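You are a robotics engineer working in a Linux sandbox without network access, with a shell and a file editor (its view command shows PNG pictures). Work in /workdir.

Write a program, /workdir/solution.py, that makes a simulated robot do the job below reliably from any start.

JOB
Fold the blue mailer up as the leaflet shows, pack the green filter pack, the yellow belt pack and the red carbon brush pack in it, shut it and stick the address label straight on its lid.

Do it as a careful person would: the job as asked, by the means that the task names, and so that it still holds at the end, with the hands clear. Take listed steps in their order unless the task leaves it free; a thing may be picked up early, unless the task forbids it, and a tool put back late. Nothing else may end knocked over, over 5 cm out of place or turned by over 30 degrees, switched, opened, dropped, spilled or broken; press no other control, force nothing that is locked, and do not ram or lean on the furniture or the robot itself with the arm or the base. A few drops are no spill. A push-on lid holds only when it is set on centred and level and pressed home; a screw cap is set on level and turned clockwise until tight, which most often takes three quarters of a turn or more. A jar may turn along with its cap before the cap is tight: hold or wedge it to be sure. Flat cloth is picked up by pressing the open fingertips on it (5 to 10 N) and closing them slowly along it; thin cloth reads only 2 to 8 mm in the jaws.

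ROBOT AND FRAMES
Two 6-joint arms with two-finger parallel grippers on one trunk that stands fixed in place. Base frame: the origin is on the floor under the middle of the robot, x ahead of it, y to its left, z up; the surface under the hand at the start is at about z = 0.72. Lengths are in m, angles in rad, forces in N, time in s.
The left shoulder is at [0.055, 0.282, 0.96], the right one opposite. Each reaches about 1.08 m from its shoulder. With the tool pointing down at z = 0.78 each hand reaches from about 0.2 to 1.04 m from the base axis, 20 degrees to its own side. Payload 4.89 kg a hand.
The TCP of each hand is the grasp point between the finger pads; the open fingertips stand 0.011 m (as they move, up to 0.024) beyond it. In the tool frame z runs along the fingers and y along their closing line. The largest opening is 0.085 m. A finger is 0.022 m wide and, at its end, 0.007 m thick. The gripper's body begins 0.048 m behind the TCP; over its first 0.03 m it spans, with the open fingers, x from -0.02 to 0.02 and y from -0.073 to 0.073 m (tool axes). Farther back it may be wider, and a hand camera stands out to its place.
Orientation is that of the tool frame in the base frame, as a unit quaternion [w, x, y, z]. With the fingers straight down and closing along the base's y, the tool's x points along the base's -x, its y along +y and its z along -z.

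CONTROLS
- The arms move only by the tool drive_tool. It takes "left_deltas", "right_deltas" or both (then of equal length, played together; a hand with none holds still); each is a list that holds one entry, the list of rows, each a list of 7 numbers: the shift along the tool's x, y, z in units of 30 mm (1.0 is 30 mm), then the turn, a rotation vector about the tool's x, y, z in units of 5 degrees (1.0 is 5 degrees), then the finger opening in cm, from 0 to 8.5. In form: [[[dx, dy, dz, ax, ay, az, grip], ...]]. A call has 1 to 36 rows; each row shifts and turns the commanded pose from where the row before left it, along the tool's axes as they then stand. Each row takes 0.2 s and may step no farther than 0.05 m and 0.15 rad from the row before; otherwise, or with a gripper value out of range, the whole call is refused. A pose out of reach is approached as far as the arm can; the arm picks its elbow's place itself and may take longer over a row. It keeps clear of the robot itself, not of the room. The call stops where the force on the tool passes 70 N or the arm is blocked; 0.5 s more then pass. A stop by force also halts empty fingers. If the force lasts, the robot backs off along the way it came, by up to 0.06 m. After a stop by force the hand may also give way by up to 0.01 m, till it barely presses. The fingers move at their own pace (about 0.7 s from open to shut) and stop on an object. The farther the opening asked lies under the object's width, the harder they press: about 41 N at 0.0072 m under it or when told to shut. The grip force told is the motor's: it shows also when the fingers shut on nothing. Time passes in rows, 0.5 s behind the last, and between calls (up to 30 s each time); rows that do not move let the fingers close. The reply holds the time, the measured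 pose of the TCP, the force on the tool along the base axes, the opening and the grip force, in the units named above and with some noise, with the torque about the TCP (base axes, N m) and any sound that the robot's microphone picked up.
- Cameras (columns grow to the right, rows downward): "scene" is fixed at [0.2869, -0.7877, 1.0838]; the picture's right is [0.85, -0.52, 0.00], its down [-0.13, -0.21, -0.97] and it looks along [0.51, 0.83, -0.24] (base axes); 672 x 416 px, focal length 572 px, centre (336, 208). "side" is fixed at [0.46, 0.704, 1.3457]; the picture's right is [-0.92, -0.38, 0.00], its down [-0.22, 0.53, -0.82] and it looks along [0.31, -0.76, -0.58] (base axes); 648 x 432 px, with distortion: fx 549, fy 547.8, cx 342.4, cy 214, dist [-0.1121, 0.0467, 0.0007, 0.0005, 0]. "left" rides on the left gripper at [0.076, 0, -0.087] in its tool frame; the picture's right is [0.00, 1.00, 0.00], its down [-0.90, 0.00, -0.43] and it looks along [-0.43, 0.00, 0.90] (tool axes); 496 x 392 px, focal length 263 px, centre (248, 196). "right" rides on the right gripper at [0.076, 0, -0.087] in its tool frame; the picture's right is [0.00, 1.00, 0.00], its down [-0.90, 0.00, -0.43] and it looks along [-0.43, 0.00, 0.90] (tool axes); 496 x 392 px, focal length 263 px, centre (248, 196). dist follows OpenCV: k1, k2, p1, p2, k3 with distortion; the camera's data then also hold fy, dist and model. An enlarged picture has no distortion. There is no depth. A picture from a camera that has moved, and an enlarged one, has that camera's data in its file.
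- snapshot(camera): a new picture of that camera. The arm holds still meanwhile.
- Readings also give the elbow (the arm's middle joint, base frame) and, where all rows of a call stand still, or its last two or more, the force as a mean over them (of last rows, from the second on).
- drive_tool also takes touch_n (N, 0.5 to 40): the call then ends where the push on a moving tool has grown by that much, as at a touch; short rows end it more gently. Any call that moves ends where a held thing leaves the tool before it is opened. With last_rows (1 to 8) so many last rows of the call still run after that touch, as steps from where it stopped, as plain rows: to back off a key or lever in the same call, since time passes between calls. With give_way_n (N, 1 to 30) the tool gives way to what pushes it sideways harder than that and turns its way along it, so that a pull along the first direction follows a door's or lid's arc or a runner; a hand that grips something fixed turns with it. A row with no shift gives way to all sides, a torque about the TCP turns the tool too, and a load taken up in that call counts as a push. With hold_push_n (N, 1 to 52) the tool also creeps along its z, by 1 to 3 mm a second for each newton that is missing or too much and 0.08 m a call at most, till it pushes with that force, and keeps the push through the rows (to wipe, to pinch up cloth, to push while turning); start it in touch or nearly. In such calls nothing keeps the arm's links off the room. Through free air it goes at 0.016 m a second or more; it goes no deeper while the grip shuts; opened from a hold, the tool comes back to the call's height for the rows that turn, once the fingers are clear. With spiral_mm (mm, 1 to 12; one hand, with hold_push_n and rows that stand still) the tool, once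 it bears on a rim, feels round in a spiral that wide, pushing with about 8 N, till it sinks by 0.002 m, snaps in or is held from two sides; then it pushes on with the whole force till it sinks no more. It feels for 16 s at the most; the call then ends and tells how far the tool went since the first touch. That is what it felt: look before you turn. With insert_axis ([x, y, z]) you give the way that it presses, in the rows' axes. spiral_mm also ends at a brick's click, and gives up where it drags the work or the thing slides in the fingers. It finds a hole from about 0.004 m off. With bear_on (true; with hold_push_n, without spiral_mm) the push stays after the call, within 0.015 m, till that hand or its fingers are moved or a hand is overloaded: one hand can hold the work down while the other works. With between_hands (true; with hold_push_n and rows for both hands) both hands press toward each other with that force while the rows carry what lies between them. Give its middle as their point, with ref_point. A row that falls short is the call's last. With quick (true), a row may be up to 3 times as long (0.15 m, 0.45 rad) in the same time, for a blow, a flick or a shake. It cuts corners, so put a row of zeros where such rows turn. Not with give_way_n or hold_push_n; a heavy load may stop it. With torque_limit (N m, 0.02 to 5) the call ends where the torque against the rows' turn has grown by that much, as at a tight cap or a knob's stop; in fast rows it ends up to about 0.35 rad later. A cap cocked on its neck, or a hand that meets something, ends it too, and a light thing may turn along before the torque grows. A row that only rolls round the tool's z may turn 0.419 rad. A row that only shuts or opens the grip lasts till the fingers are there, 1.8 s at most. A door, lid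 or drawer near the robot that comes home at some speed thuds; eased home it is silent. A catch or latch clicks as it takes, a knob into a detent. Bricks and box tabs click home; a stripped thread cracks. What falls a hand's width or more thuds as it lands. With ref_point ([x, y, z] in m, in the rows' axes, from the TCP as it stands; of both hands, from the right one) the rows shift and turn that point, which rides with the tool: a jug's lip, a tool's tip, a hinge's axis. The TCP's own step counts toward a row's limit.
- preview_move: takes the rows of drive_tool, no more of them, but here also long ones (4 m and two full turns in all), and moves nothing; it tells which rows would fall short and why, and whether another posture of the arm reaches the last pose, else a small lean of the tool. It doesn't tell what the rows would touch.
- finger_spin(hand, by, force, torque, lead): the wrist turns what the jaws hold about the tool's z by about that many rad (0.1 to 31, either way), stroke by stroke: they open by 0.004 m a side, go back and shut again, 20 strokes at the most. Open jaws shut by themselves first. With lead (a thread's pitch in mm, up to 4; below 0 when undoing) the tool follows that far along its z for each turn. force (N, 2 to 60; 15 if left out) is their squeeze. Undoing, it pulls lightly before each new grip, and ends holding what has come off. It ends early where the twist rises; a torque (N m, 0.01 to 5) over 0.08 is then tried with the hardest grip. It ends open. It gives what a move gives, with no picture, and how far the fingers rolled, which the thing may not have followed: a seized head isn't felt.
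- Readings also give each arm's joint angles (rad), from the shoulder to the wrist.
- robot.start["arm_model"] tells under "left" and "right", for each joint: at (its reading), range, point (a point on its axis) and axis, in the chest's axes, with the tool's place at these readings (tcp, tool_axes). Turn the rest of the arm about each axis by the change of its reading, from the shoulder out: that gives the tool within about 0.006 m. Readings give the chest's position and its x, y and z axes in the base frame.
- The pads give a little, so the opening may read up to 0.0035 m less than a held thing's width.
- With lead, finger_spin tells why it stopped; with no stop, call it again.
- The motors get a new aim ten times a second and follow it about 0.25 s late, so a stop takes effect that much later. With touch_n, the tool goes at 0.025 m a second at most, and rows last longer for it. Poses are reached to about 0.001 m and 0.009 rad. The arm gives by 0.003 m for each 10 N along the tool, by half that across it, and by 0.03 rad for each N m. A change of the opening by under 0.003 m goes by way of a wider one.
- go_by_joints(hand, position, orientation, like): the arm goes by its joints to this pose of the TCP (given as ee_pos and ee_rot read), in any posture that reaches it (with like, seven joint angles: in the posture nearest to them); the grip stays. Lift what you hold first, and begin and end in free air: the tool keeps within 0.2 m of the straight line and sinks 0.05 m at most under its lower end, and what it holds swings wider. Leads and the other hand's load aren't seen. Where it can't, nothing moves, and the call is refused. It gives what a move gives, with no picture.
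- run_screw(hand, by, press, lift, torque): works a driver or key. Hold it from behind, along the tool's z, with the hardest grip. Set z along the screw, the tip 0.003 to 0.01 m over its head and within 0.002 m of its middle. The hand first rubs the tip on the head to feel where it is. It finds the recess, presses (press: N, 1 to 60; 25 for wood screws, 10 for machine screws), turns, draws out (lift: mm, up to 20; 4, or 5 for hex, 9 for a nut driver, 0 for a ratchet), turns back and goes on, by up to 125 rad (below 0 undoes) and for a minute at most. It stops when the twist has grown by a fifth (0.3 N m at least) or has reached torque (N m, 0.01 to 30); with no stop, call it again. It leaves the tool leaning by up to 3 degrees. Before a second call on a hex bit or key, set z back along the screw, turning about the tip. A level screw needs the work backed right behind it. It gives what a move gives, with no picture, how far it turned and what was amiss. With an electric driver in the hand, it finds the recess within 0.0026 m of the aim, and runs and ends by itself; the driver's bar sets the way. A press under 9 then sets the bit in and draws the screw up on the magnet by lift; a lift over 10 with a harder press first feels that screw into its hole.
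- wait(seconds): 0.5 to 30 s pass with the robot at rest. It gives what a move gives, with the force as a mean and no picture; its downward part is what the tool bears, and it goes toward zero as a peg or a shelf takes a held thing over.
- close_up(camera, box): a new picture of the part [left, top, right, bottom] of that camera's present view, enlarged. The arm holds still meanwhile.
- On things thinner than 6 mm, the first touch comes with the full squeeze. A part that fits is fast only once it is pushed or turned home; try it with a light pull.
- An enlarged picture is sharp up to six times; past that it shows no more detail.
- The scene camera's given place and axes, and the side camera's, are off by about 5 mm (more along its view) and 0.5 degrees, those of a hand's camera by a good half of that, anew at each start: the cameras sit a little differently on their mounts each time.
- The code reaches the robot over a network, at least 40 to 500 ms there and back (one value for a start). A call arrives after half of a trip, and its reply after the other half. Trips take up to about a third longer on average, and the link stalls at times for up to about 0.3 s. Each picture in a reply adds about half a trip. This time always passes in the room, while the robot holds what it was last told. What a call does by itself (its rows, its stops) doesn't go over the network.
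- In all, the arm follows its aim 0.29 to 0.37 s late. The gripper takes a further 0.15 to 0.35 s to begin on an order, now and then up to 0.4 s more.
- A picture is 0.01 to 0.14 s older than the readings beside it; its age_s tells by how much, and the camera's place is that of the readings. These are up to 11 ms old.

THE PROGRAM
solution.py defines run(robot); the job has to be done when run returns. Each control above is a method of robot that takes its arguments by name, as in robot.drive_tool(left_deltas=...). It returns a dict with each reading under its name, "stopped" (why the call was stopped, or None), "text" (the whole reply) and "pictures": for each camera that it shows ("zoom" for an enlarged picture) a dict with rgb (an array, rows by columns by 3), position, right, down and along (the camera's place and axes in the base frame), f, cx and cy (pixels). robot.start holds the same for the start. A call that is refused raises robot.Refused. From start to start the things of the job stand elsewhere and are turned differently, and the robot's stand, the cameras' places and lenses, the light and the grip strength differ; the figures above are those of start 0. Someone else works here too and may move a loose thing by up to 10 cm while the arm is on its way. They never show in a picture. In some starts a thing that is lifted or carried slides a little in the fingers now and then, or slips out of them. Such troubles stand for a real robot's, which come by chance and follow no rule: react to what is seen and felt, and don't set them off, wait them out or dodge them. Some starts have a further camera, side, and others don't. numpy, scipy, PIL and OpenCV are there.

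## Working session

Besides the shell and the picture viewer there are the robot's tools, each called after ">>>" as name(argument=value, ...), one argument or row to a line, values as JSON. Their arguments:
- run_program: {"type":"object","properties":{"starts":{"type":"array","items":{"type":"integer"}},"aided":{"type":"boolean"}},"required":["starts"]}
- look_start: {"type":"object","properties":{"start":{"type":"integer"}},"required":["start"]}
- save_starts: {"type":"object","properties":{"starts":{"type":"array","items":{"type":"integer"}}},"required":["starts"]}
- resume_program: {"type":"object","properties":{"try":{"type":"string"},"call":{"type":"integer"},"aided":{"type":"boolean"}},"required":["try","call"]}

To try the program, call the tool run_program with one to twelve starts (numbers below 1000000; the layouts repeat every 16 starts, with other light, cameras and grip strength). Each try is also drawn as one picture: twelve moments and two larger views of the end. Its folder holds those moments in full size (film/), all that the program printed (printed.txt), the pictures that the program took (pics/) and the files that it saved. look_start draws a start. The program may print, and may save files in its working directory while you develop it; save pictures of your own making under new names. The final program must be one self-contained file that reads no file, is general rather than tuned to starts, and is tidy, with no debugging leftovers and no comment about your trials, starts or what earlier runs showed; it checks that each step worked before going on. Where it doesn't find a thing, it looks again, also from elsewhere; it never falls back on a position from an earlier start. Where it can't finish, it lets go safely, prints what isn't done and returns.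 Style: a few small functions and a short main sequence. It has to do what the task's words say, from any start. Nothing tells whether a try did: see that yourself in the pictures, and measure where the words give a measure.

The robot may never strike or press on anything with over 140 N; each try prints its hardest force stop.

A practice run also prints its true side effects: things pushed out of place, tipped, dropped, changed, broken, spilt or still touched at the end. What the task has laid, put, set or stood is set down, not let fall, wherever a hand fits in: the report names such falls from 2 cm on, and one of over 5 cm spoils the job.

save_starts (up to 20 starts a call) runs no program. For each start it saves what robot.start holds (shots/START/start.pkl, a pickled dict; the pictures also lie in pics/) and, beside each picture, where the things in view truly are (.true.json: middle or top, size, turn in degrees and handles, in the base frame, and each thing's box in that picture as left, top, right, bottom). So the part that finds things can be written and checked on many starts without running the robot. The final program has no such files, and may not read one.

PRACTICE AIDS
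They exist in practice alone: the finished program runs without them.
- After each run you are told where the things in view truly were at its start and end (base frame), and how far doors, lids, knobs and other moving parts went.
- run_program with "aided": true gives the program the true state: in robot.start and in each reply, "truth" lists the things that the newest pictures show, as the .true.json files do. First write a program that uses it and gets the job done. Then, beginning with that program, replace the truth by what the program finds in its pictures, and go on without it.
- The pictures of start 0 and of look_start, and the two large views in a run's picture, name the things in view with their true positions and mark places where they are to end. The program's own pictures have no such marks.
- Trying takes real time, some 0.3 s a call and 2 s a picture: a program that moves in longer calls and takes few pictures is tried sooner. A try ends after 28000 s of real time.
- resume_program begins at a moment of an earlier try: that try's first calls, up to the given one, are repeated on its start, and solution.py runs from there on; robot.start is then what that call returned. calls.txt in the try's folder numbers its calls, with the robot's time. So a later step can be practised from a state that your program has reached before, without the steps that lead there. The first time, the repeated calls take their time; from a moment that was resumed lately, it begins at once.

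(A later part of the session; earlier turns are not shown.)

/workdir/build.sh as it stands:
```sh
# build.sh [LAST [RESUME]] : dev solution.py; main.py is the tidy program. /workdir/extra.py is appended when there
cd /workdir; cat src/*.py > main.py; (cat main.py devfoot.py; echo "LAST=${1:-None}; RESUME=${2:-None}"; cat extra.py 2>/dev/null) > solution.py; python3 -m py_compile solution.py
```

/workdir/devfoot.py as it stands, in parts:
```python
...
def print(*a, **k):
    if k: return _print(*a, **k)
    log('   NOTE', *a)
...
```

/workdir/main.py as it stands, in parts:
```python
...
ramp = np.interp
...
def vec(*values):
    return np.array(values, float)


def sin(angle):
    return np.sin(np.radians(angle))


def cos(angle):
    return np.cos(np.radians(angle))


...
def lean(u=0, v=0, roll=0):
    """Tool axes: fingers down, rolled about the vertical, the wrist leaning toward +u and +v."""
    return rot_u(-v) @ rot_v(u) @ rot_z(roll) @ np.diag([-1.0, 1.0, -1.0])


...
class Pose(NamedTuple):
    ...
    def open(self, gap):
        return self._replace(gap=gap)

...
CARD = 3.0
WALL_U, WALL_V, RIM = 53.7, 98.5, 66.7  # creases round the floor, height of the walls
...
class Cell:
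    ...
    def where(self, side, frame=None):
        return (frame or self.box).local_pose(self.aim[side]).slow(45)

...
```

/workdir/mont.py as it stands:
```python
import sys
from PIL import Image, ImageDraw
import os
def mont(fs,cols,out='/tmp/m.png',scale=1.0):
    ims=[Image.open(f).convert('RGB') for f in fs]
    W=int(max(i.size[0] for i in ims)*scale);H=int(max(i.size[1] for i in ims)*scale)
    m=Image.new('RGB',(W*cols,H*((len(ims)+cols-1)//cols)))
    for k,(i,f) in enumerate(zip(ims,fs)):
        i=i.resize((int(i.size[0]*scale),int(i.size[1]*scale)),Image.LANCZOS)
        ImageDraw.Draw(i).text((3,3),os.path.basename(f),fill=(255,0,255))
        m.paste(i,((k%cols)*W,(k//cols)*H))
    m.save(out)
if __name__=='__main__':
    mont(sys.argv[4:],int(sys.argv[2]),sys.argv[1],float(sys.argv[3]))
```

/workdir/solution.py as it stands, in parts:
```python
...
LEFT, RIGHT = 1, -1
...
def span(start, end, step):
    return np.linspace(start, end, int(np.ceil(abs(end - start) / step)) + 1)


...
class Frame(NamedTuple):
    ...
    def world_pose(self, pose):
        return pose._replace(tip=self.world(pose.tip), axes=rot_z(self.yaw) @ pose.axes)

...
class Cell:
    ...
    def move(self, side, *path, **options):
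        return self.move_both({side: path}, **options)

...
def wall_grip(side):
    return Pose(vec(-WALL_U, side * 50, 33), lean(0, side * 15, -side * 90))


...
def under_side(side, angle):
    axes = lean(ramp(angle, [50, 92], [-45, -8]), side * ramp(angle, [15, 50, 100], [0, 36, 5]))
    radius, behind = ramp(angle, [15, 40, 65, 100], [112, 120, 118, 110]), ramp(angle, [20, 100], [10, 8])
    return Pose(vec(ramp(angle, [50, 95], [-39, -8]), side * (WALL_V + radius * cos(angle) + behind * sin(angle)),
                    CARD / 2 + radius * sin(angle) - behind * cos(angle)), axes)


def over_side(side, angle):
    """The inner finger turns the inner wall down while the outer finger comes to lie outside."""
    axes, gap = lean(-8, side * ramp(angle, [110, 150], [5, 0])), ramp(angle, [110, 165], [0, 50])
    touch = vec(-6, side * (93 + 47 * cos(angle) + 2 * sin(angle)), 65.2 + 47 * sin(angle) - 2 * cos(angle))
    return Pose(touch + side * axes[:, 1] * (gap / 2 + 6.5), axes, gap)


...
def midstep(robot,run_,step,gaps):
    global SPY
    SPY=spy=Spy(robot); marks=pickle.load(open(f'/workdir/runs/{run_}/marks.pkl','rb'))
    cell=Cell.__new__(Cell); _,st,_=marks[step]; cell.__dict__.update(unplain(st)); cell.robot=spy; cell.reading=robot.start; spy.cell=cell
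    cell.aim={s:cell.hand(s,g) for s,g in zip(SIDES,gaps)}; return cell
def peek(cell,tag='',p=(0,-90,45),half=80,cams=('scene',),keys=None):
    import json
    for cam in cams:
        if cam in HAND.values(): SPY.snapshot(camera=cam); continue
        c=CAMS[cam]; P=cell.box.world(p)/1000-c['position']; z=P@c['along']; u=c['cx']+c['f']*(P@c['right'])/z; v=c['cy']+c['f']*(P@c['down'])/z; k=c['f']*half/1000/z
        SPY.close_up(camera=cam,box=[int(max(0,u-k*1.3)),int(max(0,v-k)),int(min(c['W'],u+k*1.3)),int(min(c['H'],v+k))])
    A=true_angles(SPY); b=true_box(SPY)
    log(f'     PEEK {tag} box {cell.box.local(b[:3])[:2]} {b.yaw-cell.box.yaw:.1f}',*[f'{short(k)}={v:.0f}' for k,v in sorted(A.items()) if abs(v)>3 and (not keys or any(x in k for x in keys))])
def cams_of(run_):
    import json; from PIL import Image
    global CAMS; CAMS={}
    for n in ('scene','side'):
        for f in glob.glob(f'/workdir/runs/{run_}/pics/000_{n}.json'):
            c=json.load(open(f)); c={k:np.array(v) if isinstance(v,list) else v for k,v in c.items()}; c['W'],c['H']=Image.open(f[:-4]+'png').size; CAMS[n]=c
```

```bash
cd /workdir && sed -n '/STEP 8 /,$p' runs/069_start18/log.txt | grep -v look_round | cut -c1-200 | head -40; echo; sed -n '/STEP 7 /,$p' runs/069_start21/log.txt | grep -v look_round | cut -c1-200 | head -34; echo;  sed -n '/STEP 7 /,/STEP 9/p' runs/069_start23/log.txt | grep -v look_round | cut -c1-200 | head -40
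```

```text
STEP 8 lock the left wall (call 147)
#148 t=352 lock_side>grip_wall:730 R[-53.6 -49.9  33.6] F[0.2 0.2 0.2] g2.8
#149 t=358 lock_side>right_back_wall:833 L[ -2.6 187.2 249.5] F[-0.2  0.2  0.6] g0.1
#150 t=360 lock_side>roll_side:858 L[-95.3 210.5  92.9] F[-0.7  0.1 -0.3] g0.1
#151 t=362 roll_side>tilt:742 R[-53.  -55.5  41.2] F[-0.2 -0.  -1. ] g2.8
#152 t=364 lock_side>roll_side:860 L[-39.6 209.   14. ] F[-0.1  0.8 -0.7] g0.1
#153 t=366 roll_side>tilt:742 R[-52.1 -49.   33.9] F[1.8 0.5 2. ] g3.1
#154 t=374 lock_side>roll_side:862 L[-12.1  78.3  67.5] F[-13.2   3.7   2.5] g52.9 R[-45.9 -49.8  38.5] F[12.5 -0.6  8.3] g8.3
#155 t=380 lock_side>pinch_side:877 L[-8.4 91.3 38.3] F[-5.8 -4.8  4.4] g34.2 R[-48.8 -48.7  34.4] F[8.  4.4 0.6] g9.0
#156 t=388 lock_side>pinch_side:880 L[-9.  96.  38.9] F[-7.   3.4  7. ] g34.4
#157 t=391 lock_side>pinch_side:880 L[-8.8 95.7 39.3] F[-7.5  5.3  6.4] g34.4 R[-48.9 -50.8  33.5] F[ 6.9 -2.3  1.5] g8.1
#158 t=395 lock_side>pinch_side:880 L[-9.1 95.7 39.3] F[-7.8  4.7  6.8] g34.1 R[-49.4 -50.6  33.5] F[ 6.2 -2.9  0.1] g8.1
#159 t=398 lock_side>pinch_side:880 L[-8.3 96.6 39.2] F[-6.8  5.7  9. ] g34.1 R[-49.2 -50.6  33.5] F[ 7.1 -2.  -1.2] g8.1
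#160 t=401 lock_side>pinch_side:880 L[-8.7 96.1 39.3] F[-8.7  5.3  6.2] g34.1 R[-49.2 -50.7  33.5] F[ 7.5 -2.3  0.5] g8.1
#161 t=405 lock_side>pinch_side:880 L[-8.5 96.  39.5] F[-8.8  4.8  5.3] g34.1 R[-49.2 -50.6  33.7] F[ 7.  -1.8  0.7] g8.1
   NOTE Trouble: the side wall does not fold flat
#162 t=409 attempt>let_go:1284 L[-11.8  93.9 149.8] F[-0.1  0.1  0.3] g63.9
#163 t=412 attempt>let_go:1284 R[-51.2 -56.7 147.2] F[ 0.8 -0.1 -0.4] g32.9
#170 t=423 measure>measure:606 L[-39.9 184.9 256. ] F[ 0.3  0.5 -0.3] g85.0 R[ -39.1 -183.9  255.8] F[ 0.3 -0.8 -0.3] g85.0
   measure 0.88 moved [1.7 0.9] -0.2 z 719.9 ERR [-0.1  0.3] 0.1 F=90/90 B=91/91 LO=46/-99 LT=-21/49 LI=68/1 | 
#171 t=429 lock_side>grip_wall:730 R[-51.8 -48.4  34.7] F[ 0.1 -0.6 -0.1] g2.7
#172 t=431 lock_side>roll_side:858 L[-94.9 209.9  96.4] F[ 0.4 -0.7  0.4] g0.1
#173 t=434 roll_side>tilt:742 R[-52.6 -55.3  42.6] F[0.7 0.  5.1] g2.7
#174 t=436 lock_side>roll_side:860 L[-39.3 210.3  15.6] F[-0.   0.8  0.6] g0.1
#175 t=438 roll_side>tilt:742 R[-53.1 -48.8  34.6] F[ 0.4 -0.1  3.2] g2.7
#176 t=446 lock_side>roll_side:862 L[-6.  78.8 67.8] F[-0.1  0.4  0.2] g49.6
#177 t=452 lock_side>pinch_side:877 L[-6.3 96.4 35.9] F[0.3 0.7 0. ] g12.3 R[-52.9 -48.9  34.6] F[-0.7 -1.8  5.9] g2.7
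#178 t=455 lock_side>pinch_side:880 L[-6.2 95.6 36.2] F[-1. -4.  0.] g3.2
#179 t=457 lock_side>pinch_side:882 L[-5.5 95.6 35.2] F[-2.7 -2.8 25.5] g3.2 R[-52.6 -47.4  34.7] F[3.9 7.3 2.1] g3.3
#180 t=460 lock_side>pinch_side:883 L[-5.3 90.4 81.3] F[ 0.  -0.8 -0.6] g24.8 R[-52.9 -49.   34.7] F[-1.1  0.   6.6] g2.7
#181 t=461 lock_side>seat_side:890 L[-5.1 95.3 81.3] F[-0.2  0.3 -0.4] g0.2 R[-53.  -48.9  34.7] F[-0.6 -0.9  7.7] g2.7
#182 t=464 lock_side>seat_side:892 L[-7.3 94.  56.4] F[ 1.2 -0.1  3.2] g0.2
#183 t=465 lock_side>seat_side:893 L[-18.4 134.5 136. ] F[0.7 0.  0. ] g0.2 R[-53.  -49.   34.7] F[-0.9 -1.7  5.7] g2.7
#184 t=467 lock_side>release_wall:736 R[-52.4 -66.  102.3] F[ 0.2 -0.6  0.2] g34.8
#185 t=471 lock_side>seat_side:890 R[ -5.2 -93.3  80.2] F[ 0.3 -0.1 -0.3] g0.1
#186 t=474 lock_side>seat_side:892 R[ -6.1 -93.3  67. ] F[-4.6 -1.5 24.6] g0.1
#187 t=475 lock_side>seat_side:893 R[ -17.6 -134.1  133.9] F[-0.8  0.5 -0.2] g0.1
#194 t=484 measure>measure:606 L[-41.2 185.1 255.6] F[ 0.2 -0.2  0.5] g85.0 R[ -39.1 -183.8  255.1] F[-0.4  0.  -0.2] g85.0
   measure 0.87 moved [-0.3 -2.5] -0.1 z 719.9 ERR [ 0.6 -0.2] -0.4 F=92/91 B=90/91 LO=38/-99 LT=-24/56 LI=76/1 | 
   NOTE Trouble: the left outer crease stands at 38 degrees

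STEP 7 lock the right wall (call 151)
#152 t=364 lock_side>grip_wall:730 L[-53.5  50.   32.4] F[-0.8  0.3  0.5] g2.8
#153 t=371 lock_side>right_back_wall:833 R[  -1.9 -189.1  249.9] F[-1.  -0.8 -0.3] g0.0
#154 t=373 lock_side>roll_side:858 R[ -96.  -210.1   95.9] F[-0.2 -0.6  0.6] g0.0
#155 t=375 roll_side>tilt:742 L[-52.1  55.6  40.5] F[-0.3 -0.4  0.6] g2.8
#156 t=378 lock_side>roll_side:860 R[ -39.6 -210.    14.1] F[ 1.2 -0.2  0.3] g0.0
#157 t=380 roll_side>tilt:742 L[-52.2  49.8  33.3] F[-0.7  0.2  0.8] g3.3
#158 t=388 lock_side>roll_side:862 L[-45.7  50.2  37.3] F[12.4 -0.4  7.3] g8.9 R[ -9.9 -77.1  68.4] F[-10.8  -2.2   1.5] g53.6
#159 t=394 lock_side>pinch_side:877 R[ -8.  -93.1  39.1] F[-4.   2.8  4.6] g33.3
#160 t=402 lock_side>pinch_side:880 R[ -8.7 -95.8  39.3] F[-5.7 -3.4  5. ] g33.3
#161 t=406 lock_side>pinch_side:880 R[ -7.6 -96.5  39.2] F[-5.8 -3.5  5.9] g33.3
#162 t=409 lock_side>pinch_side:880 L[-49.4  50.9  32.5] F[ 6.6  1.5 -0.5] g8.8 R[ -7.4 -95.7  39.5] F[-6.7 -4.1  5.6] g33.3
#163 t=413 lock_side>pinch_side:880 R[ -8.2 -96.   39.1] F[-6.6 -3.6  7. ] g33.3
#164 t=416 lock_side>pinch_side:880 R[ -7.2 -96.1  39.7] F[-6.9 -4.   4.6] g33.3
#165 t=420 lock_side>pinch_side:880 R[ -8.1 -96.   39.6] F[-5.4 -4.5  4.2] g33.3
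   NOTE Trouble: the side wall does not fold flat
#166 t=421 attempt>let_go:1284 L[-52.6  49.6  31.4] F[-0.1 -0.9 -0.3] g38.8 stopped in row 4 (right hand): the held thing left the tool; the commanded pose is now the measured one
#167 t=424 attempt>let_go:1284 L[-49.9  57.2 147.5] F[-0.2 -0.3  0.5] g38.8
#168 t=428 attempt>let_go:1284 R[-11.3 -93.7 152.3] F[-0.7  0.3 -1. ] g64.3
#175 t=439 measure>measure:606 L[-40.6 185.8 255.4] F[ 0.7 -0.4  0.3] g85.0 R[ -40.  -184.9  255.6] F[0.7 0.4 0.2] g84.6
#182 t=450 measure>measure:606 L[-40.2 185.1 255. ] F[ 0.5  0.9 -0.3] g85.0 R[ -40.  -185.9  255.6] F[-0.  -0.6 -0.5] g84.6
   NOTE matches [np.float64(0.74), np.float64(0.89)]
   measure 0.89 moved [17.2 39.5] 18.1 z 719.7 ERR [-0.9  0.4] -0.1 F=89/89 B=84/83 RO=45/40 RT=-24/62 RI=84/2 | 
#183 t=457 lock_side>grip_wall:730 L[-54.1  48.9  33.7] F[0.2 0.3 0. ] g2.7
#184 t=464 lock_side>right_back_wall:833 R[  -1.7 -192.9  252. ] F[ 0.3 -0.3  0.1] g0.1
#185 t=466 lock_side>roll_side:858 R[ -94.  -211.3   94.8] F[ 0.1  0.4 -0.2] g0.1
#186 t=468 roll_side>tilt:742 L[-54.2  55.5  40.9] F[ 0.1 -0.   1.8] g2.7
#187 t=471 lock_side>roll_side:860 R[ -38.4 -210.2   15.5] F[ 0.5 -0.4 -0.7] g0.1
#188 t=473 roll_side>tilt:742 L[-54.7  48.8  33.6] F[ 0.5 -1.   2.5] g2.7
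#189 t=481 lock_side>roll_side:862 R[ -5.2 -77.7  68.3] F[ 0.5 -0.2 -0.5] g50.4
#190 t=486 lock_side>pinch_side:877 R[ -5.4 -95.4  35.9] F[0.  0.3 0.3] g12.5
#191 t=490 lock_side>pinch_side:880 R[ -5.7 -95.7  36. ] F[0.6 2.9 0.4] g3.3
#192 t=493 lock_side>pinch_side:882 L[-54.9  48.6  33.3] F[ 2.6 -5.3  2.1] g3.7 R[ -3.8 -95.6  33.4] F[-1.5  2.  18.9] g3.3
#193 t=495 lock_side>pinch_side:883 R[ -5.7 -88.6  81.7] F[ 0.3 -0.1 -0.7] g24.7

STEP 7 lock the right wall (call 123)
#124 t=330 lock_side>grip_wall:730 L[-54.2  49.4  32.3] F[-0.1  1.3  1.4] g2.9
#125 t=337 lock_side>right_back_wall:833 R[  -0.4 -190.1  249.2] F[0.5 0.  0.6] g0.0
#126 t=339 lock_side>roll_side:858 R[ -96.1 -209.4   95. ] F[-0.5 -0.4 -0.4] g0.0
#127 t=342 roll_side>tilt:742 L[-55.2  56.9  40.1] F[ 0.3 -0.2  0.7] g2.9
#128 t=344 lock_side>roll_side:860 R[ -39.5 -210.7   14.8] F[-0.3 -0.3 -0.3] g0.0
#129 t=346 roll_side>tilt:742 L[-54.4  50.2  32.9] F[1.3 0.3 1.2] g3.2
#130 t=355 lock_side>roll_side:862 R[ -6.2 -76.7  68.1] F[-0.6  0.5  1.7] g50.0
#131 t=361 lock_side>pinch_side:877 L[-54.6  48.3  32.8] F[ 0.6 -7.1 -1. ] g3.1 R[ -6.8 -92.8  35.4] F[0.5 7.3 0.8] g17.9
#132 t=365 lock_side>pinch_side:880 R[ -6.2 -95.1  35.8] F[-0.4  4.7  2. ] g9.4
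#133 t=367 lock_side>pinch_side:882 R[ -6.  -95.   33.7] F[-4.4 -1.5 24.8] g9.6 heard: click, click
#134 t=370 lock_side>pinch_side:883 R[ -6.5 -88.1  79.7] F[ 0.3 -0.3  0.4] g25.5
#135 t=372 lock_side>seat_side:890 R[ -6.4 -93.3  80.5] F[-0.9 -0.   0.6] g0.1
#136 t=374 lock_side>seat_side:892 R[ -6.3 -94.1  67.2] F[-4.2 -4.1 27.3] g0.1
#137 t=376 lock_side>seat_side:893 R[ -16.1 -134.1  134.1] F[-0.4 -0.   0.1] g0.1
#138 t=378 lock_side>release_wall:736 L[-54.   68.  102.2] F[-0.3 -0.1 -1.2] g34.7
#145 t=392 measure>measure:606 L[-39.7 185.9 255.5] F[-0.3  0.8  0. ] g84.9 R[ -39.4 -184.8  255. ] F[-0.2 -0.  -0.6] g85.0
   measure 0.89 moved [-0.7  0.8] -0.4 z 719.8 ERR [-0.4 -0.2] 0.0 F=90/89 B=85/84 RO=90/90 RT=90/88 RI=90/92 | 
   real 584
STEP 8 lock the left wall (call 145)
#146 t=399 lock_side>grip_wall:730 R[-53.9 -48.1  33.5] F[ 0.3 -0.4  0. ] g2.7
#147 t=406 lock_side>right_back_wall:833 L[ -1.6 190.4 249.9] F[ 0.4  0.1 -0.7] g0.0
#148 t=408 lock_side>roll_side:858 L[-95.5 208.5  95. ] F[ 0.1  0.3 -0.1] g0.0
#149 t=411 roll_side>tilt:742 R[-53.8 -55.5  41.2] F[-0.1  0.8  1.5] g2.7
#150 t=413 lock_side>roll_side:860 L[-40.  211.6  15.4] F[0.4 0.4 0.8] g0.0
#151 t=416 roll_side>tilt:742 R[-53.5 -49.8  33.4] F[ 1.3 -0.8  2. ] g2.8
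#152 t=424 lock_side>roll_side:862 L[-7.  77.4 68.2] F[ 0.5 -1.1  1.5] g50.6
#153 t=430 lock_side>pinch_side:877 L[-8.1 92.2 35. ] F[ 0.8 -9.7  1.4] g19.7 R[-53.5 -46.9  33.1] F[-0.4 10.5  2.3] g3.3
#154 t=433 lock_side>pinch_side:880 L[-7.3 93.9 37.2] F[-0.5 -8.5  3.6] g14.8 R[-53.3 -47.2  33.2] F[ 1.2  8.5 -0.1] g3.3
#155 t=437 lock_side>pinch_side:880 L[-7.1 94.2 37.7] F[ 0.3 -5.   5.3] g12.3 R[-53.3 -48.   33.2] F[0.5 6.6 2.1] g3.3
#156 t=441 lock_side>pinch_side:880 L[-6.8 95.  37.6] F[-0.3 -3.8  5.2] g9.0
#157 t=443 lock_side>pinch_side:882 L[-6.5 94.9 33.7] F[-4.2 -5.1 24.6] g9.5 R[-53.4 -48.4  33.2] F[ 2.2  5.9 -0.1] g2.7 heard: click, click
#158 t=446 lock_side>pinch_side:883 L[-7.8 90.2 80.3] F[ 0.5 -0.8  0.3] g24.8
#159 t=447 lock_side>seat_side:890 L[-7.4 95.5 81.1] F[ 0.8 -0.1 -0.3] g0.2
#160 t=450 lock_side>seat_side:892 L[-5.2 93.6 67. ] F[-4.9 -0.6 29.9] g0.2
#161 t=452 lock_side>seat_side:893 L[-15.7 133.  135.5] F[0.4 0.4 0.2] g0.2
#162 t=454 lock_side>release_wall:736 R[-53.1 -69.1 102.4] F[-0.4 -0.3 -0.1] g34.7
#163 t=458 lock_side>seat_side:890 R[ -6.3 -94.   80.2] F[-0.5  0.2  0.2] g0.1
#164 t=462 lock_side>seat_side:892 R[ -6.4 -93.   66.4] F[-6.  -1.9 25.8] g0.1
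#165 t=463 lock_side>seat_side:893 R[ -16.8 -133.4  134.1] F[ 0.3 -0.5  0.2] g0.1
```

```bash
cd /workdir && ls runs/069_start18/pics | head -8; ls runs/069_start21/pics | head -8; cat > exp.py <<'EOF'
def run(robot):
    cell=midstep(robot,'069_start18',8,(0,0)); cams_of('069_start18'); side=LEFT
    cams=[c for c in ('side','scene') if c in CAMS][:1]+['right']
    def pk(t): peek(cell,t,p=(0,130,70),half=110,cams=cams,keys=('left','back','front','lid'))
    pk('start')
    for a,b in ((12,32),(32,52),(52,67),(67,82),(82,100)):
        cell.move(side,*[under_side(side,x) for x in span(a,b,5)[1:]]); pk(b)
    for a,b in ((105,120),(120,140),(140,160),(160,180)):
        cell.move(side,*[over_side(side,x) for x in span(a,b,5)[1:]]); pk(b)
EOF
./build.sh; cat exp.py >> solution.py
```

```text
000_left.json
000_left.png
000_right.json
000_right.png
000_scene.json
000_scene.png
000_side.json
000_side.png
000_left.json
000_left.png
000_right.json
000_right.png
000_scene.json
000_scene.png
000_side.json
000_side.png
```

>>> resume_program(
  try="069_start18",
  call=153,
  aided=true,
)

```text
start 18: the program ran to its end; ended at 384 s after 29 calls; force stops 0; side effects: spares mailer front is still touched; spares mailer left inner is still touched; picture: runs/070_start18/film.png
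truly, at the start (base frame, m): blue mailer middle [0.745, 0.058, 0.721], turned -127.0 degrees; green filter pack middle [0.79, 0.37, 0.729], turned 119.0 degrees; blue mailer inside top [0.748, 0.055, 0.723], turned -127.0 degrees; yellow belt pack middle [0.92, 0.256, 0.728], turned 121.0 degrees; red carbon brush pack middle [1.009, 0.125, 0.729], turned -59.0 degrees; address label middle [0.83, -0.299, 0.795], turned -95.0 degrees; blue mailer right inner wall middle [0.625, -0.101, 0.721], turned to 0.0 degrees (shut 90.0, open 0.0); blue mailer right wall top middle [0.646, -0.074, 0.721], turned to 0.0 degrees (shut 90.0, open 0.0); blue mailer right back ear middle [0.74, -0.087, 0.721], turned to 0.0 degrees (shut 90.0, open 0.0); blue mailer right outer wall middle [0.667, -0.046, 0.721], turned to -0.0 degrees (shut 90.0, open 0.0); blue mailer right lid wing middle [0.813, -0.132, 0.721], turned to 0.0 degrees (shut 90.0, open 0.0); blue mailer right front ear middle [0.607, 0.013, 0.721], turned to -0.0 degrees (shut 90.0, open 0.0); label feeder middle [0.878, -0.303, 0.757], turned -95.0 degrees; blue mailer back wall middle [0.813, 0.006, 0.721], turned to -0.0 degrees (shut 90.0, open 0.0); blue mailer lid middle [0.879, -0.044, 0.721], turned to -0.0 degrees (shut 90.0, open 0.0); blue mailer left front ear middle [0.75, 0.202, 0.721], turned to -0.0 degrees (shut 90.0, open 0.0)
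truly, at the end (base frame, m): blue mailer middle [0.703, 0.062, 0.721], turned -98.0 degrees; green filter pack middle [0.79, 0.37, 0.729], turned 119.0 degrees; blue mailer inside top [0.707, 0.062, 0.723], turned -98.0 degrees; yellow belt pack middle [0.92, 0.256, 0.728], turned 121.0 degrees; red carbon brush pack middle [1.009, 0.125, 0.729], turned -59.0 degrees; address label middle [0.83, -0.299, 0.795], turned -95.0 degrees; blue mailer left wall top middle [0.717, 0.156, 0.785], turned to 79.0 degrees (shut 90.0, open 0.0); blue mailer left inner wall middle [0.712, 0.122, 0.786], turned to 10.7 degrees (shut 90.0, open 0.0); blue mailer right front ear middle [0.659, -0.028, 0.752], turned to 89.5 degrees (shut 90.0, open 0.0); blue mailer left outer wall middle [0.717, 0.159, 0.753], turned to 90.3 degrees (shut 90.0, open 0.0); blue mailer front wall middle [0.65, 0.07, 0.753], turned to 89.6 degrees (shut 90.0, open 0.0); blue mailer left front ear middle [0.687, 0.16, 0.752], turned to 90.8 degrees (shut 90.0, open 0.0); blue mailer right wall top middle [0.689, -0.032, 0.785], turned to 84.3 degrees (shut 90.0, open 0.0); blue mailer right inner wall middle [0.69, -0.028, 0.754], turned to 95.1 degrees (shut 90.0, open 0.0); blue mailer left back ear middle [0.746, 0.152, 0.751], turned to 89.8 degrees (shut 90.0, open 0.0); blue mailer right outer wall middle [0.689, -0.035, 0.753], turned to 89.6 degrees (shut 90.0, open 0.0)
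truly, parts that move: blue mailer right inner wall turns from 90 (shut) to 0 (open) degrees: 0 at the start, 0 to 110.7 on the way, 95.1 at the end; blue mailer right wall top turns from 90 (shut) to 0 (open) degrees: 0 at the start, -0.4 to 84.8 on the way, 84.3 at the end; blue mailer right back ear turns from 90 (shut) to 0 (open) degrees: 0 at the start, -32.9 to 157.9 on the way, 89.5 at the end; blue mailer right outer wall turns from 90 (shut) to 0 (open) degrees: -0 at the start, -0 to 90.4 on the way, 89.6 at the end; blue mailer right lid wing turns from 90 (shut) to 0 (open) degrees: 0 at the start, 0 to 1.2 on the way, 0.6 at the end; blue mailer right front ear turns from 90 (shut) to 0 (open) degrees: -0 at the start, -51 to 164.4 on the way, 89.5 at the end; blue mailer back wall turns from 90 (shut) to 0 (open) degrees: -0 at the start, -0 to 149.5 on the way, 90.7 at the end; blue mailer lid turns from 90 (shut) to 0 (open) degrees: -0 at the start, -0.4 to 8.6 on the way, 1.4 at the end
```

```bash
cd /workdir && cut -c1-200 runs/070_start18/log.txt; ls runs/070_start18/pics | grep png | tr '\n' ' '; python3 mont.py /tmp/m.png 4 0.6 $(ls runs/070_start18/pics/*zoom*.png | head -10)
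```

```text
     PEEK start box [2.7 0.4] -0.9 B=91 F=90 LFE=91 LI=4 LO=13 LT=4 RBE=90 RFE=90
#3 t=368 <module>>run:1440 L[-39.3 204.   57. ] F[-0.5 -0.5 -1.4] g0.0
     PEEK 32 box [1.7 0.2] -0.9 B=91 F=90 LI=6 LO=31 LT=7 RBE=90 RFE=90
#6 t=370 <module>>run:1440 L[-38.4 181.   90.3] F[ 0.  -0.1 -0.9] g0.0
     PEEK 52 box [1.7 0.2] -0.2 B=91 F=90 LFE=91 LI=6 LO=47 LT=7 RBE=90 RFE=90
#9 t=372 <module>>run:1440 L[-26.7 152.6 108.1] F[-0.   0.2 -0.4] g0.0
     PEEK 67 box [1.7 0.2] -0.2 B=91 F=90 LI=5 LO=64 LT=6 RBE=90 RFE=90
#12 t=374 <module>>run:1440 L[-16.8 123.8 114.5] F[0.8 0.3 0.3] g0.0
     PEEK 82 box [1.7 0.2] -0.2 B=91 F=90 LI=5 LO=78 LT=6 RBE=90 RFE=90
#15 t=375 <module>>run:1440 L[ -8.5  87.8 112.9] F[-0.8  1.7 -0.3] g0.0
     PEEK 100 box [1.7 0.2] -0.2 B=91 F=90 LI=10 LO=90 LT=12 RBE=90 RFE=90
#18 t=378 <module>>run:1442 L[ -5.7  82.6 106.9] F[-1.1  0.8 -0.2] g9.7
     PEEK 120 box [ 1.9 -0.8] -0.6 B=91 F=90 LI=13 LO=90 LT=22 RBE=90 RFE=90
#21 t=380 <module>>run:1442 L[-5.9 79.3 98.2] F[-0.6  0.5  2.1] g28.0
     PEEK 140 box [1.7 0.2] 0.1 F=90 LFE=91 LI=13 LO=90 LT=40 RFE=90
#24 t=382 <module>>run:1442 L[-6.  79.8 84.7] F[0.6 0.7 2.4] g46.0
     PEEK 160 box [1.7 0.2] 0.1 F=90 LFE=91 LI=11 LO=90 LT=60 RFE=90
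#27 t=383 <module>>run:1442 L[-5.7 78.4 69.1] F[ 0.  -0.9  1.7] g50.5
     PEEK 180 box [1.7 0.2] 0.1 B=91 F=90 LBE=90 LFE=91 LI=11 LO=90 LT=79 RFE=90
188_zoom.png 189_right.png 191_zoom.png 192_right.png 194_zoom.png 195_right.png 197_zoom.png 198_right.png 200_zoom.png 201_right.png 203_zoom.png 204_right.png 207_zoom.png 208_right.png 210_zoom.png 211_right.png 213_zoom.png 214_right.png 216_zoom.png 217_right.png 
```

View /tmp/m.png

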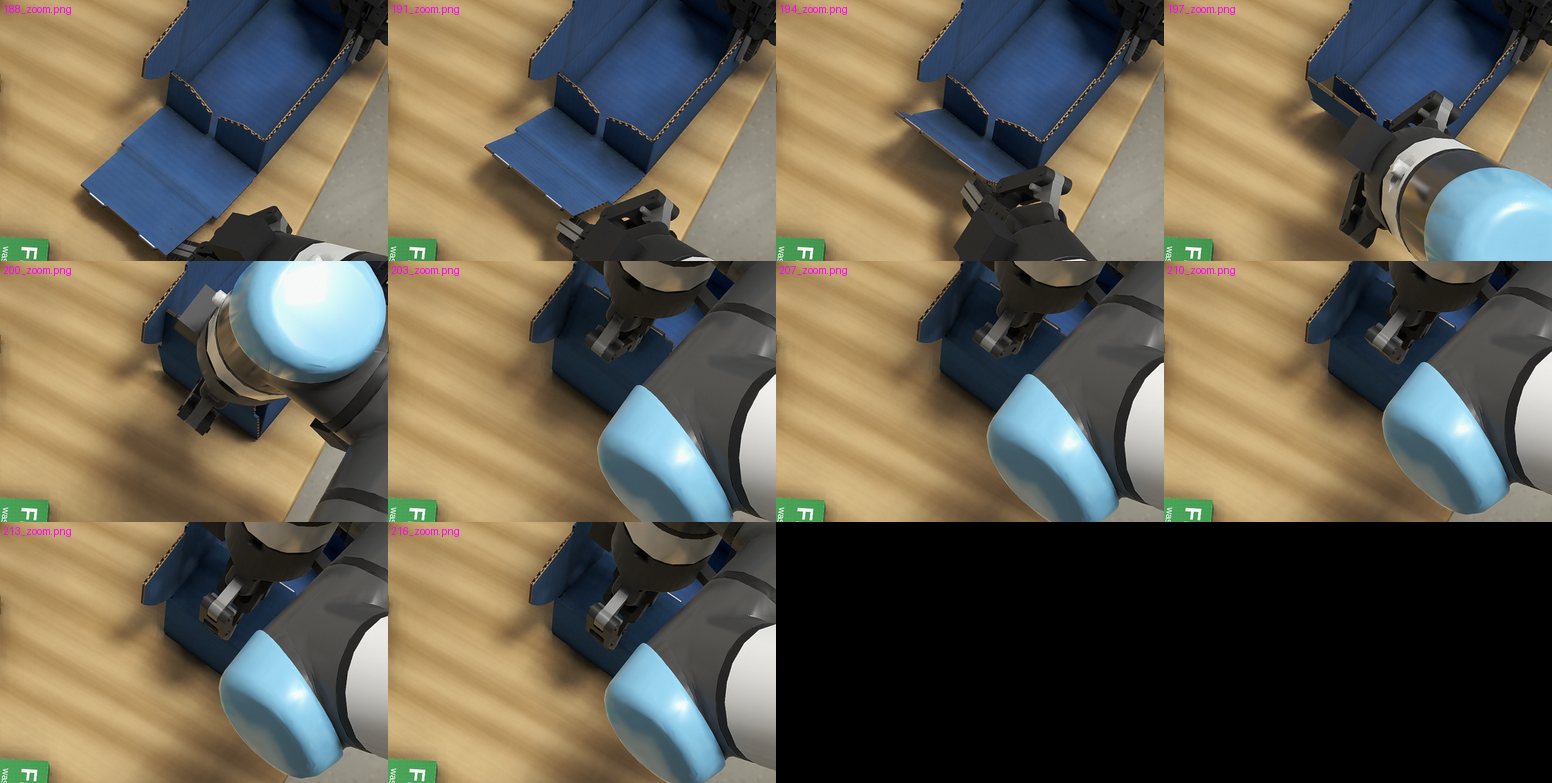

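```bash
cd /workdir && cat > exp.py <<'EOF'
def run(robot):
    cell=midstep(robot,'069_start18',8,(0,0)); cams_of('069_start18'); side=LEFT
    cell.aim={side:cell.box.world_pose(under_side(side,12)),-side:cell.box.world_pose(wall_grip(-side))}
    cams=['side','left']
    def pk(t): peek(cell,t,p=(0,130,70),half=110,cams=cams,keys=('left','back','front','lid'))
    P=[under_side(side, angle) for angle in span(12, 100, 5)]+[over_side(side, angle) for angle in span(110, 180, 5)]
    cell.move(side,*P[:13]); pk(13)
    cell.move(side,*P[13:16]); pk(16)
    cell.move(side,*P[16:19]); pk(19)
EOF
./build.sh; cat exp.py >> solution.py
```

```text
(no output)
```

>>> resume_program(
  try="069_start18",
  call=153,
  aided=true,
)

```text
start 18: the program ran to its end; ended at 373 s after 9 calls; force stops 0; side effects: spares mailer front is still touched; spares mailer left inner is still touched; picture: runs/071_start18/film.png
truly, at the start (base frame, m): blue mailer middle [0.745, 0.058, 0.721], turned -127.0 degrees; green filter pack middle [0.79, 0.37, 0.729], turned 119.0 degrees; blue mailer inside top [0.748, 0.055, 0.723], turned -127.0 degrees; yellow belt pack middle [0.92, 0.256, 0.728], turned 121.0 degrees; red carbon brush pack middle [1.009, 0.125, 0.729], turned -59.0 degrees; address label middle [0.83, -0.299, 0.795], turned -95.0 degrees; blue mailer right inner wall middle [0.625, -0.101, 0.721], turned to 0.0 degrees (shut 90.0, open 0.0); blue mailer right wall top middle [0.646, -0.074, 0.721], turned to 0.0 degrees (shut 90.0, open 0.0); blue mailer right back ear middle [0.74, -0.087, 0.721], turned to 0.0 degrees (shut 90.0, open 0.0); blue mailer right outer wall middle [0.667, -0.046, 0.721], turned to -0.0 degrees (shut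 90.0, open 0.0); blue mailer right lid wing middle [0.813, -0.132, 0.721], turned to 0.0 degrees (shut 90.0, open 0.0); blue mailer right front ear middle [0.607, 0.013, 0.721], turned to -0.0 degrees (shut 90.0, open 0.0); label feeder middle [0.878, -0.303, 0.757], turned -95.0 degrees; blue mailer back wall middle [0.813, 0.006, 0.721], turned to -0.0 degrees (shut 90.0, open 0.0); blue mailer lid middle [0.879, -0.044, 0.721], turned to -0.0 degrees (shut 90.0, open 0.0); blue mailer left front ear middle [0.75, 0.202, 0.721], turned to -0.0 degrees (shut 90.0, open 0.0)
truly, at the end (base frame, m): blue mailer middle [0.716, 0.046, 0.723], turned -112.0 degrees; green filter pack middle [0.79, 0.37, 0.729], turned 119.0 degrees; blue mailer inside top [0.72, 0.044, 0.725], turned -112.0 degrees; yellow belt pack middle [0.92, 0.256, 0.728], turned 121.0 degrees; red carbon brush pack middle [1.009, 0.125, 0.729], turned -59.0 degrees; address label middle [0.83, -0.299, 0.795], turned -95.0 degrees; blue mailer front wall middle [0.667, 0.066, 0.757], turned to 88.0 degrees (shut 90.0, open 0.0); blue mailer right wall top middle [0.683, -0.043, 0.787], turned to 84.3 degrees (shut 90.0, open 0.0); blue mailer right inner wall middle [0.683, -0.039, 0.756], turned to 95.0 degrees (shut 90.0, open 0.0); blue mailer left inner wall middle [0.754, 0.131, 0.821], turned to 13.5 degrees (shut 90.0, open 0.0); blue mailer right outer wall middle [0.681, -0.046, 0.755], turned to 89.6 degrees (shut 90.0, open 0.0); blue mailer left wall top middle [0.758, 0.143, 0.789], turned to 17.3 degrees (shut 90.0, open 0.0); blue mailer left front ear middle [0.724, 0.145, 0.756], turned to 90.8 degrees (shut 90.0, open 0.0); blue mailer left lid wing middle [0.809, 0.128, 0.836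], turned to 0.0 degrees (shut 90.0, open 0.0); blue mailer left outer wall middle [0.755, 0.14, 0.755], turned to 82.6 degrees (shut 90.0, open 0.0); blue mailer back wall middle [0.767, 0.026, 0.753], turned to 90.7 degrees (shut 90.0, open 0.0)
truly, parts that move: blue mailer right inner wall turns from 90 (shut) to 0 (open) degrees: 0 at the start, 0 to 95 on the way, 95 at the end; blue mailer right wall top turns from 90 (shut) to 0 (open) degrees: 0 at the start, 0 to 84.3 on the way, 84.3 at the end; blue mailer right back ear turns from 90 (shut) to 0 (open) degrees: 0 at the start, 0 to 0 on the way, 0 at the end; blue mailer right outer wall turns from 90 (shut) to 0 (open) degrees: -0 at the start, -0 to 89.6 on the way, 89.6 at the end; blue mailer right lid wing turns from 90 (shut) to 0 (open) degrees: 0 at the start, 0 to 0.6 on the way, 0.6 at the end; blue mailer right front ear turns from 90 (shut) to 0 (open) degrees: -0 at the start, -0 to -0 on the way, -0 at the end; blue mailer back wall turns from 90 (shut) to 0 (open) degrees: -0 at the start, -0 to 90.7 on the way, 90.7 at the end; blue mailer lid turns from 90 (shut) to 0 (open) degrees: -0 at the start, -0 to -0 on the way, -0 at the end
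```

```bash
cd /workdir && R=$(ls -d runs/* | tail -1); cut -c1-200 $R/log.txt; python3 mont.py /tmp/m.png 3 0.8 $(ls $R/pics/*zoom*.png | head -3) $(ls $R/pics/*left*.png | tail -3)
```

```text
#1 t=370 <module>>run:1440 L[-26.8 144.1 109.3] F[-5.1  1.7 -0.6] g0.0 R[-49.4 -49.7  35.8] F[6.  0.2 6. ] g4.5
     PEEK 13 box [ 9.7 -5.7] -5.8 B=91 F=88 LFE=91 LI=6 LO=64 LT=6
#4 t=371 <module>>run:1441 L[-17.9 117.3 115.2] F[-9.2  2.8  5.8] g0.0 R[-48.3 -50.   36.4] F[7.8 1.  6. ] g6.1
     PEEK 16 box [13.2 -9.2] -9.5 B=91 F=88 LFE=91 LI=10 LO=73 LT=11
#7 t=373 <module>>run:1442 L[-11.   87.  114.9] F[-12.    3.9   5.9] g0.0 R[-46.7 -49.6  37.6] F[11.8  1.9  7.1] g7.9
     PEEK 19 box [ 16.9 -13.8] -13.6 B=91 F=88 LFE=91 LI=14 LO=83 LT=17
```

View /tmp/m.png

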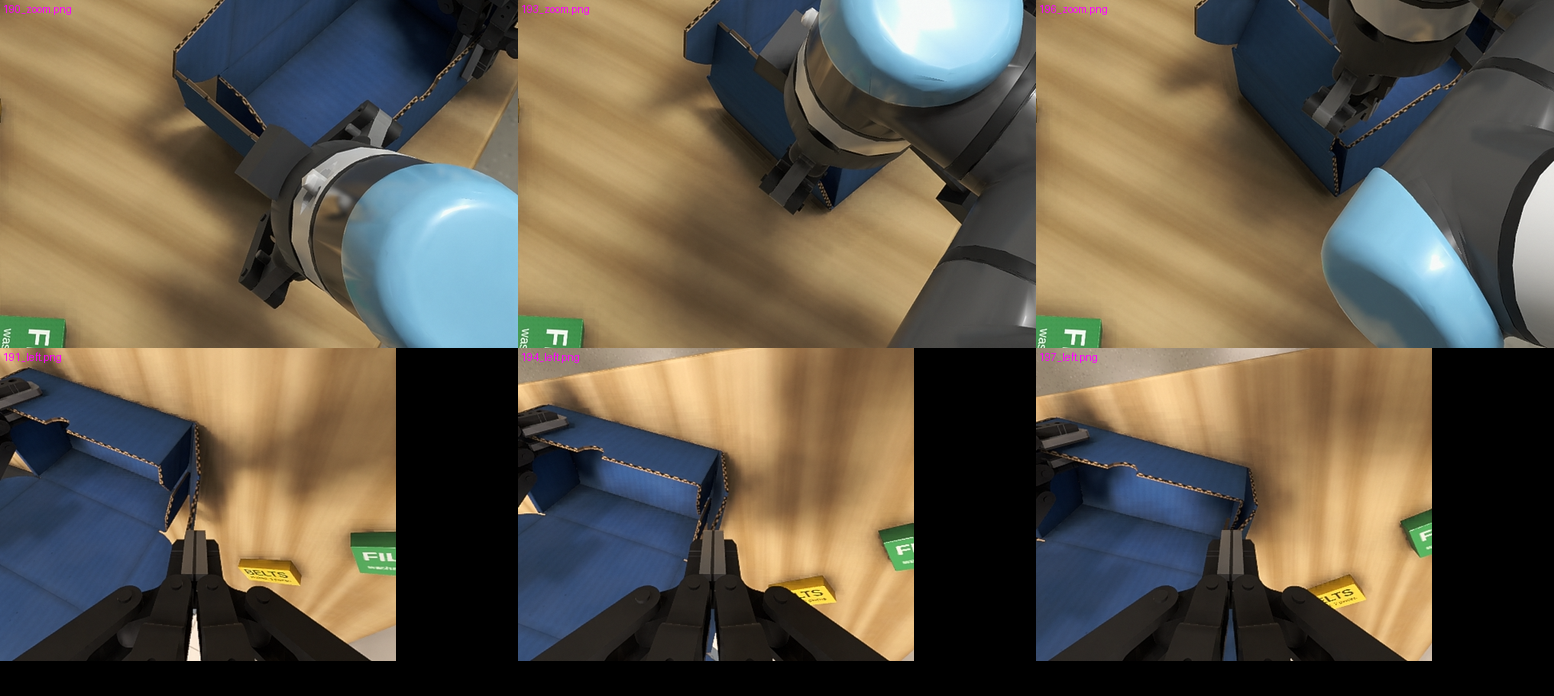

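```bash
cd /workdir
cat > t_roll.py <<'EOF'
exec(open('main.py').read())
np.set_printoptions(precision=1,suppress=True)
H=np.arange(0,80,0.5); hy=np.interp(H,[0,6.9,7,38,45,80],[6.5,6.5,12,12,33,62]); hx=np.interp(H,[0,37,40,80],[11,11,19.5,19.5])
S=np.array([(x*a,y*b,-h) for h,a,b in zip(H,hx,hy) for x in np.linspace(-1,1,23) for y in np.linspace(-1,1,13) if abs(x)==1 or abs(y)==1 or h==0])
def contact(p,du=0):
    Q=p.tip+S@p.axes.T; r=np.hypot(Q[:,1]-98.5,Q[:,2]-1.5); a=np.degrees(np.arctan2(Q[:,2]-1.5,Q[:,1]-98.5)+1.5/r)
    ok=(Q[:,0]>-48.3+du)&(r<131.5); k=np.argmax(np.where(ok,a,-99))
    a2=np.where((Q[:,0]>-48.3+du),a,-99); 
    corner=np.array([-48.3+du,98.5+131.5*cos(a[k])+1.5*sin(a[k]),1.5+131.5*sin(a[k])-1.5*cos(a[k])])
    return f'flap {a[k]:5.1f} at u {Q[k,0]-du:5.1f} r {r[k]:5.1f} finger {S[k]} corner-gap {np.linalg.norm(Q-corner,axis=1).min():4.1f}'
def new(side, angle):
    stages=[12,30,50,65,80,100]
    axes = lean(ramp(angle, stages, [-45,-45,-45,-36,-21,-8]), side * ramp(angle, stages, [0,18,42,36,22,5]))
    radius, behind = ramp(angle, stages, [110,100,95,102,109,110]), ramp(angle, [20, 100], [10, 8])
    return Pose(vec(ramp(angle, stages,[-39,-39,-37,-27,-17,-8]), side * (WALL_V + radius * cos(angle) + behind * sin(angle)), CARD / 2 + radius * sin(angle) - behind * cos(angle)), axes)
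for f in (under_side,new):
    print(f.__name__)
    for t in span(12,100,6): print(f'{t:4.0f}',contact(f(1,t)),'|',contact(f(1,t),8))
EOF
python3 t_roll.py
```

```text
under_side
  12 flap  21.8 at u -48.2 r 106.7 finger [-11. -12. -24.] corner-gap  6.5 | flap  17.6 at u -48.1 r 104.1 finger [-11.  -12.  -12.5] corner-gap  6.1
  18 flap  27.6 at u -48.2 r 111.9 finger [-11. -12. -24.] corner-gap  7.0 | flap  23.9 at u -48.1 r 108.1 finger [-11.  -12.  -12.5] corner-gap  7.4
  24 flap  32.8 at u -48.2 r 119.3 finger [-11. -12. -24.] corner-gap  5.7 | flap  29.8 at u -48.1 r 114.2 finger [-11.  -12.  -12.5] corner-gap  7.5
  30 flap  37.7 at u -48.2 r 126.6 finger [-11. -12. -24.] corner-gap  2.9 | flap  35.3 at u -48.1 r 120.3 finger [-11.  -12.  -12.5] corner-gap  6.0
  35 flap  41.7 at u -46.1 r 131.4 finger [-11. -12. -21.] corner-gap  0.5 | flap  40.5 at u -48.1 r 126.2 finger [-11.  -12.  -12.5] corner-gap  3.2
  41 flap  45.4 at u -40.1 r 131.2 finger [-11.  -12.  -12.5] corner-gap  0.4 | flap  45.4 at u -48.1 r 131.2 finger [-11.  -12.  -12.5] corner-gap  0.2
  47 flap  50.0 at u -37.6 r 131.4 finger [-11. -12.  -9.] corner-gap  0.5 | flap  50.0 at u -45.6 r 131.4 finger [-11. -12.  -9.] corner-gap  0.1
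  53 flap  55.2 at u -36.6 r 131.5 finger [ -9.  -12.   -9.5] corner-gap  0.4 | flap  55.2 at u -44.6 r 131.5 finger [ -9.  -12.   -9.5] corner-gap  0.3
  59 flap  61.1 at u -45.8 r 117.3 finger [ 11. -12.  -7.] corner-gap  0.6 | flap  61.1 at u -48.3 r 121.6 finger [  4. -12.  -7.] corner-gap  0.3
  65 flap  67.0 at u -41.8 r 118.5 finger [ 11. -12.  -7.] corner-gap  1.0 | flap  67.0 at u -48.1 r 119.6 finger [  9. -12.  -7.] corner-gap  0.8
  71 flap  72.9 at u -37.7 r 118.8 finger [ 11. -12.  -7.] corner-gap  4.0 | flap  72.9 at u -45.7 r 118.8 finger [ 11. -12.  -7.] corner-gap  1.4
  77 flap  78.7 at u -33.5 r 119.1 finger [ 11. -12.  -7.] corner-gap  9.4 | flap  78.7 at u -41.5 r 119.1 finger [ 11. -12.  -7.] corner-gap  2.5
  82 flap  84.5 at u -29.2 r 119.4 finger [ 11. -12.  -7.] corner-gap 15.1 | flap  84.5 at u -37.2 r 119.4 finger [ 11. -12.  -7.] corner-gap  7.6
  88 flap  90.3 at u -24.8 r 119.5 finger [ 11. -12.  -7.] corner-gap 20.9 | flap  90.3 at u -32.8 r 119.5 finger [ 11. -12.  -7.] corner-gap 13.2
  94 flap  96.0 at u -20.5 r 119.3 finger [ 11. -12.  -7.] corner-gap 24.6 | flap  96.0 at u -28.5 r 119.3 finger [ 11. -12.  -7.] corner-gap 18.3
 100 flap 101.8 at u -19.9 r 118.3 finger [ 11. -12.  -7.] corner-gap 24.4 | flap 101.8 at u -27.9 r 118.3 finger [ 11. -12.  -7.] corner-gap 18.9
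new
  12 flap  22.0 at u -48.2 r 104.7 finger [-11. -12. -24.] corner-gap  7.1 | flap  17.8 at u -48.1 r 102.1 finger [-11.  -12.  -12.5] corner-gap  7.4
  18 flap  28.1 at u -48.2 r 107.2 finger [-11. -12. -24.] corner-gap  6.3 | flap  24.3 at u -48.1 r 102.9 finger [-11.  -12.  -12.5] corner-gap 10.0
  24 flap  33.6 at u -48.2 r 109.4 finger [-11. -12. -24.] corner-gap  5.5 | flap  30.4 at u -48.1 r 103.9 finger [-11.  -12.  -12.5] corner-gap 12.9
  30 flap  38.6 at u -48.2 r 111.4 finger [-11. -12. -24.] corner-gap  5.3 | flap  36.1 at u -48.1 r 104.8 finger [-11.  -12.  -12.5] corner-gap 13.8
  35 flap  42.9 at u -48.0 r 115.2 finger [-11.  -12.  -24.5] corner-gap  5.0 | flap  41.3 at u -48.2 r 108.1 finger [-11.  -12.  -13.5] corner-gap 13.1
  41 flap  46.7 at u -48.1 r 118.7 finger [-11.  -12.  -25.5] corner-gap  5.4 | flap  45.8 at u -48.0 r 110.8 finger [-11. -12. -14.] corner-gap 12.8
  47 flap  50.1 at u -48.2 r 121.4 finger [-11.  -12.  -26.5] corner-gap  5.5 | flap  50.0 at u -48.1 r 113.2 finger [-11. -12. -15.] corner-gap 12.7
  53 flap  55.8 at u -47.8 r  94.9 finger [ 11. -12.  -7.] corner-gap  4.9 | flap  55.3 at u -47.7 r 102.4 finger [  0. -12.  -7.] corner-gap  9.0
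  59 flap  61.6 at u -44.0 r  99.1 finger [ 11. -12.  -7.] corner-gap  5.3 | flap  61.3 at u -48.1 r 102.3 finger [  6. -12.  -7.] corner-gap  5.1
  65 flap  67.3 at u -40.1 r 103.4 finger [ 11. -12.  -7.] corner-gap  6.0 | flap  67.3 at u -48.1 r 103.4 finger [ 11. -12.  -7.] corner-gap  6.5
  71 flap  73.0 at u -36.3 r 107.5 finger [ 11. -12.  -7.] corner-gap  5.7 | flap  73.0 at u -44.3 r 107.5 finger [ 11. -12.  -7.] corner-gap  5.7
  77 flap  78.7 at u -32.2 r 111.6 finger [ 11. -12.  -7.] corner-gap  8.1 | flap  78.7 at u -40.2 r 111.6 finger [ 11. -12.  -7.] corner-gap  4.8
  82 flap  84.5 at u -28.6 r 114.6 finger [ 11. -12.  -7.] corner-gap 12.0 | flap  84.5 at u -36.6 r 114.6 finger [ 11. -12.  -7.] corner-gap  7.0
  88 flap  90.3 at u -25.8 r 115.9 finger [ 11. -12.  -7.] corner-gap 15.4 | flap  90.3 at u -33.8 r 115.9 finger [ 11. -12.  -7.] corner-gap 10.8
  94 flap  96.0 at u -22.8 r 117.1 finger [ 11. -12.  -7.] corner-gap 19.7 | flap  96.0 at u -30.8 r 117.1 finger [ 11. -12.  -7.] corner-gap 14.8
 100 flap 101.8 at u -19.9 r 118.3 finger [ 11. -12.  -7.] corner-gap 24.4 | flap 101.8 at u -27.9 r 118.3 finger [ 11. -12.  -7.] corner-gap 18.9
```

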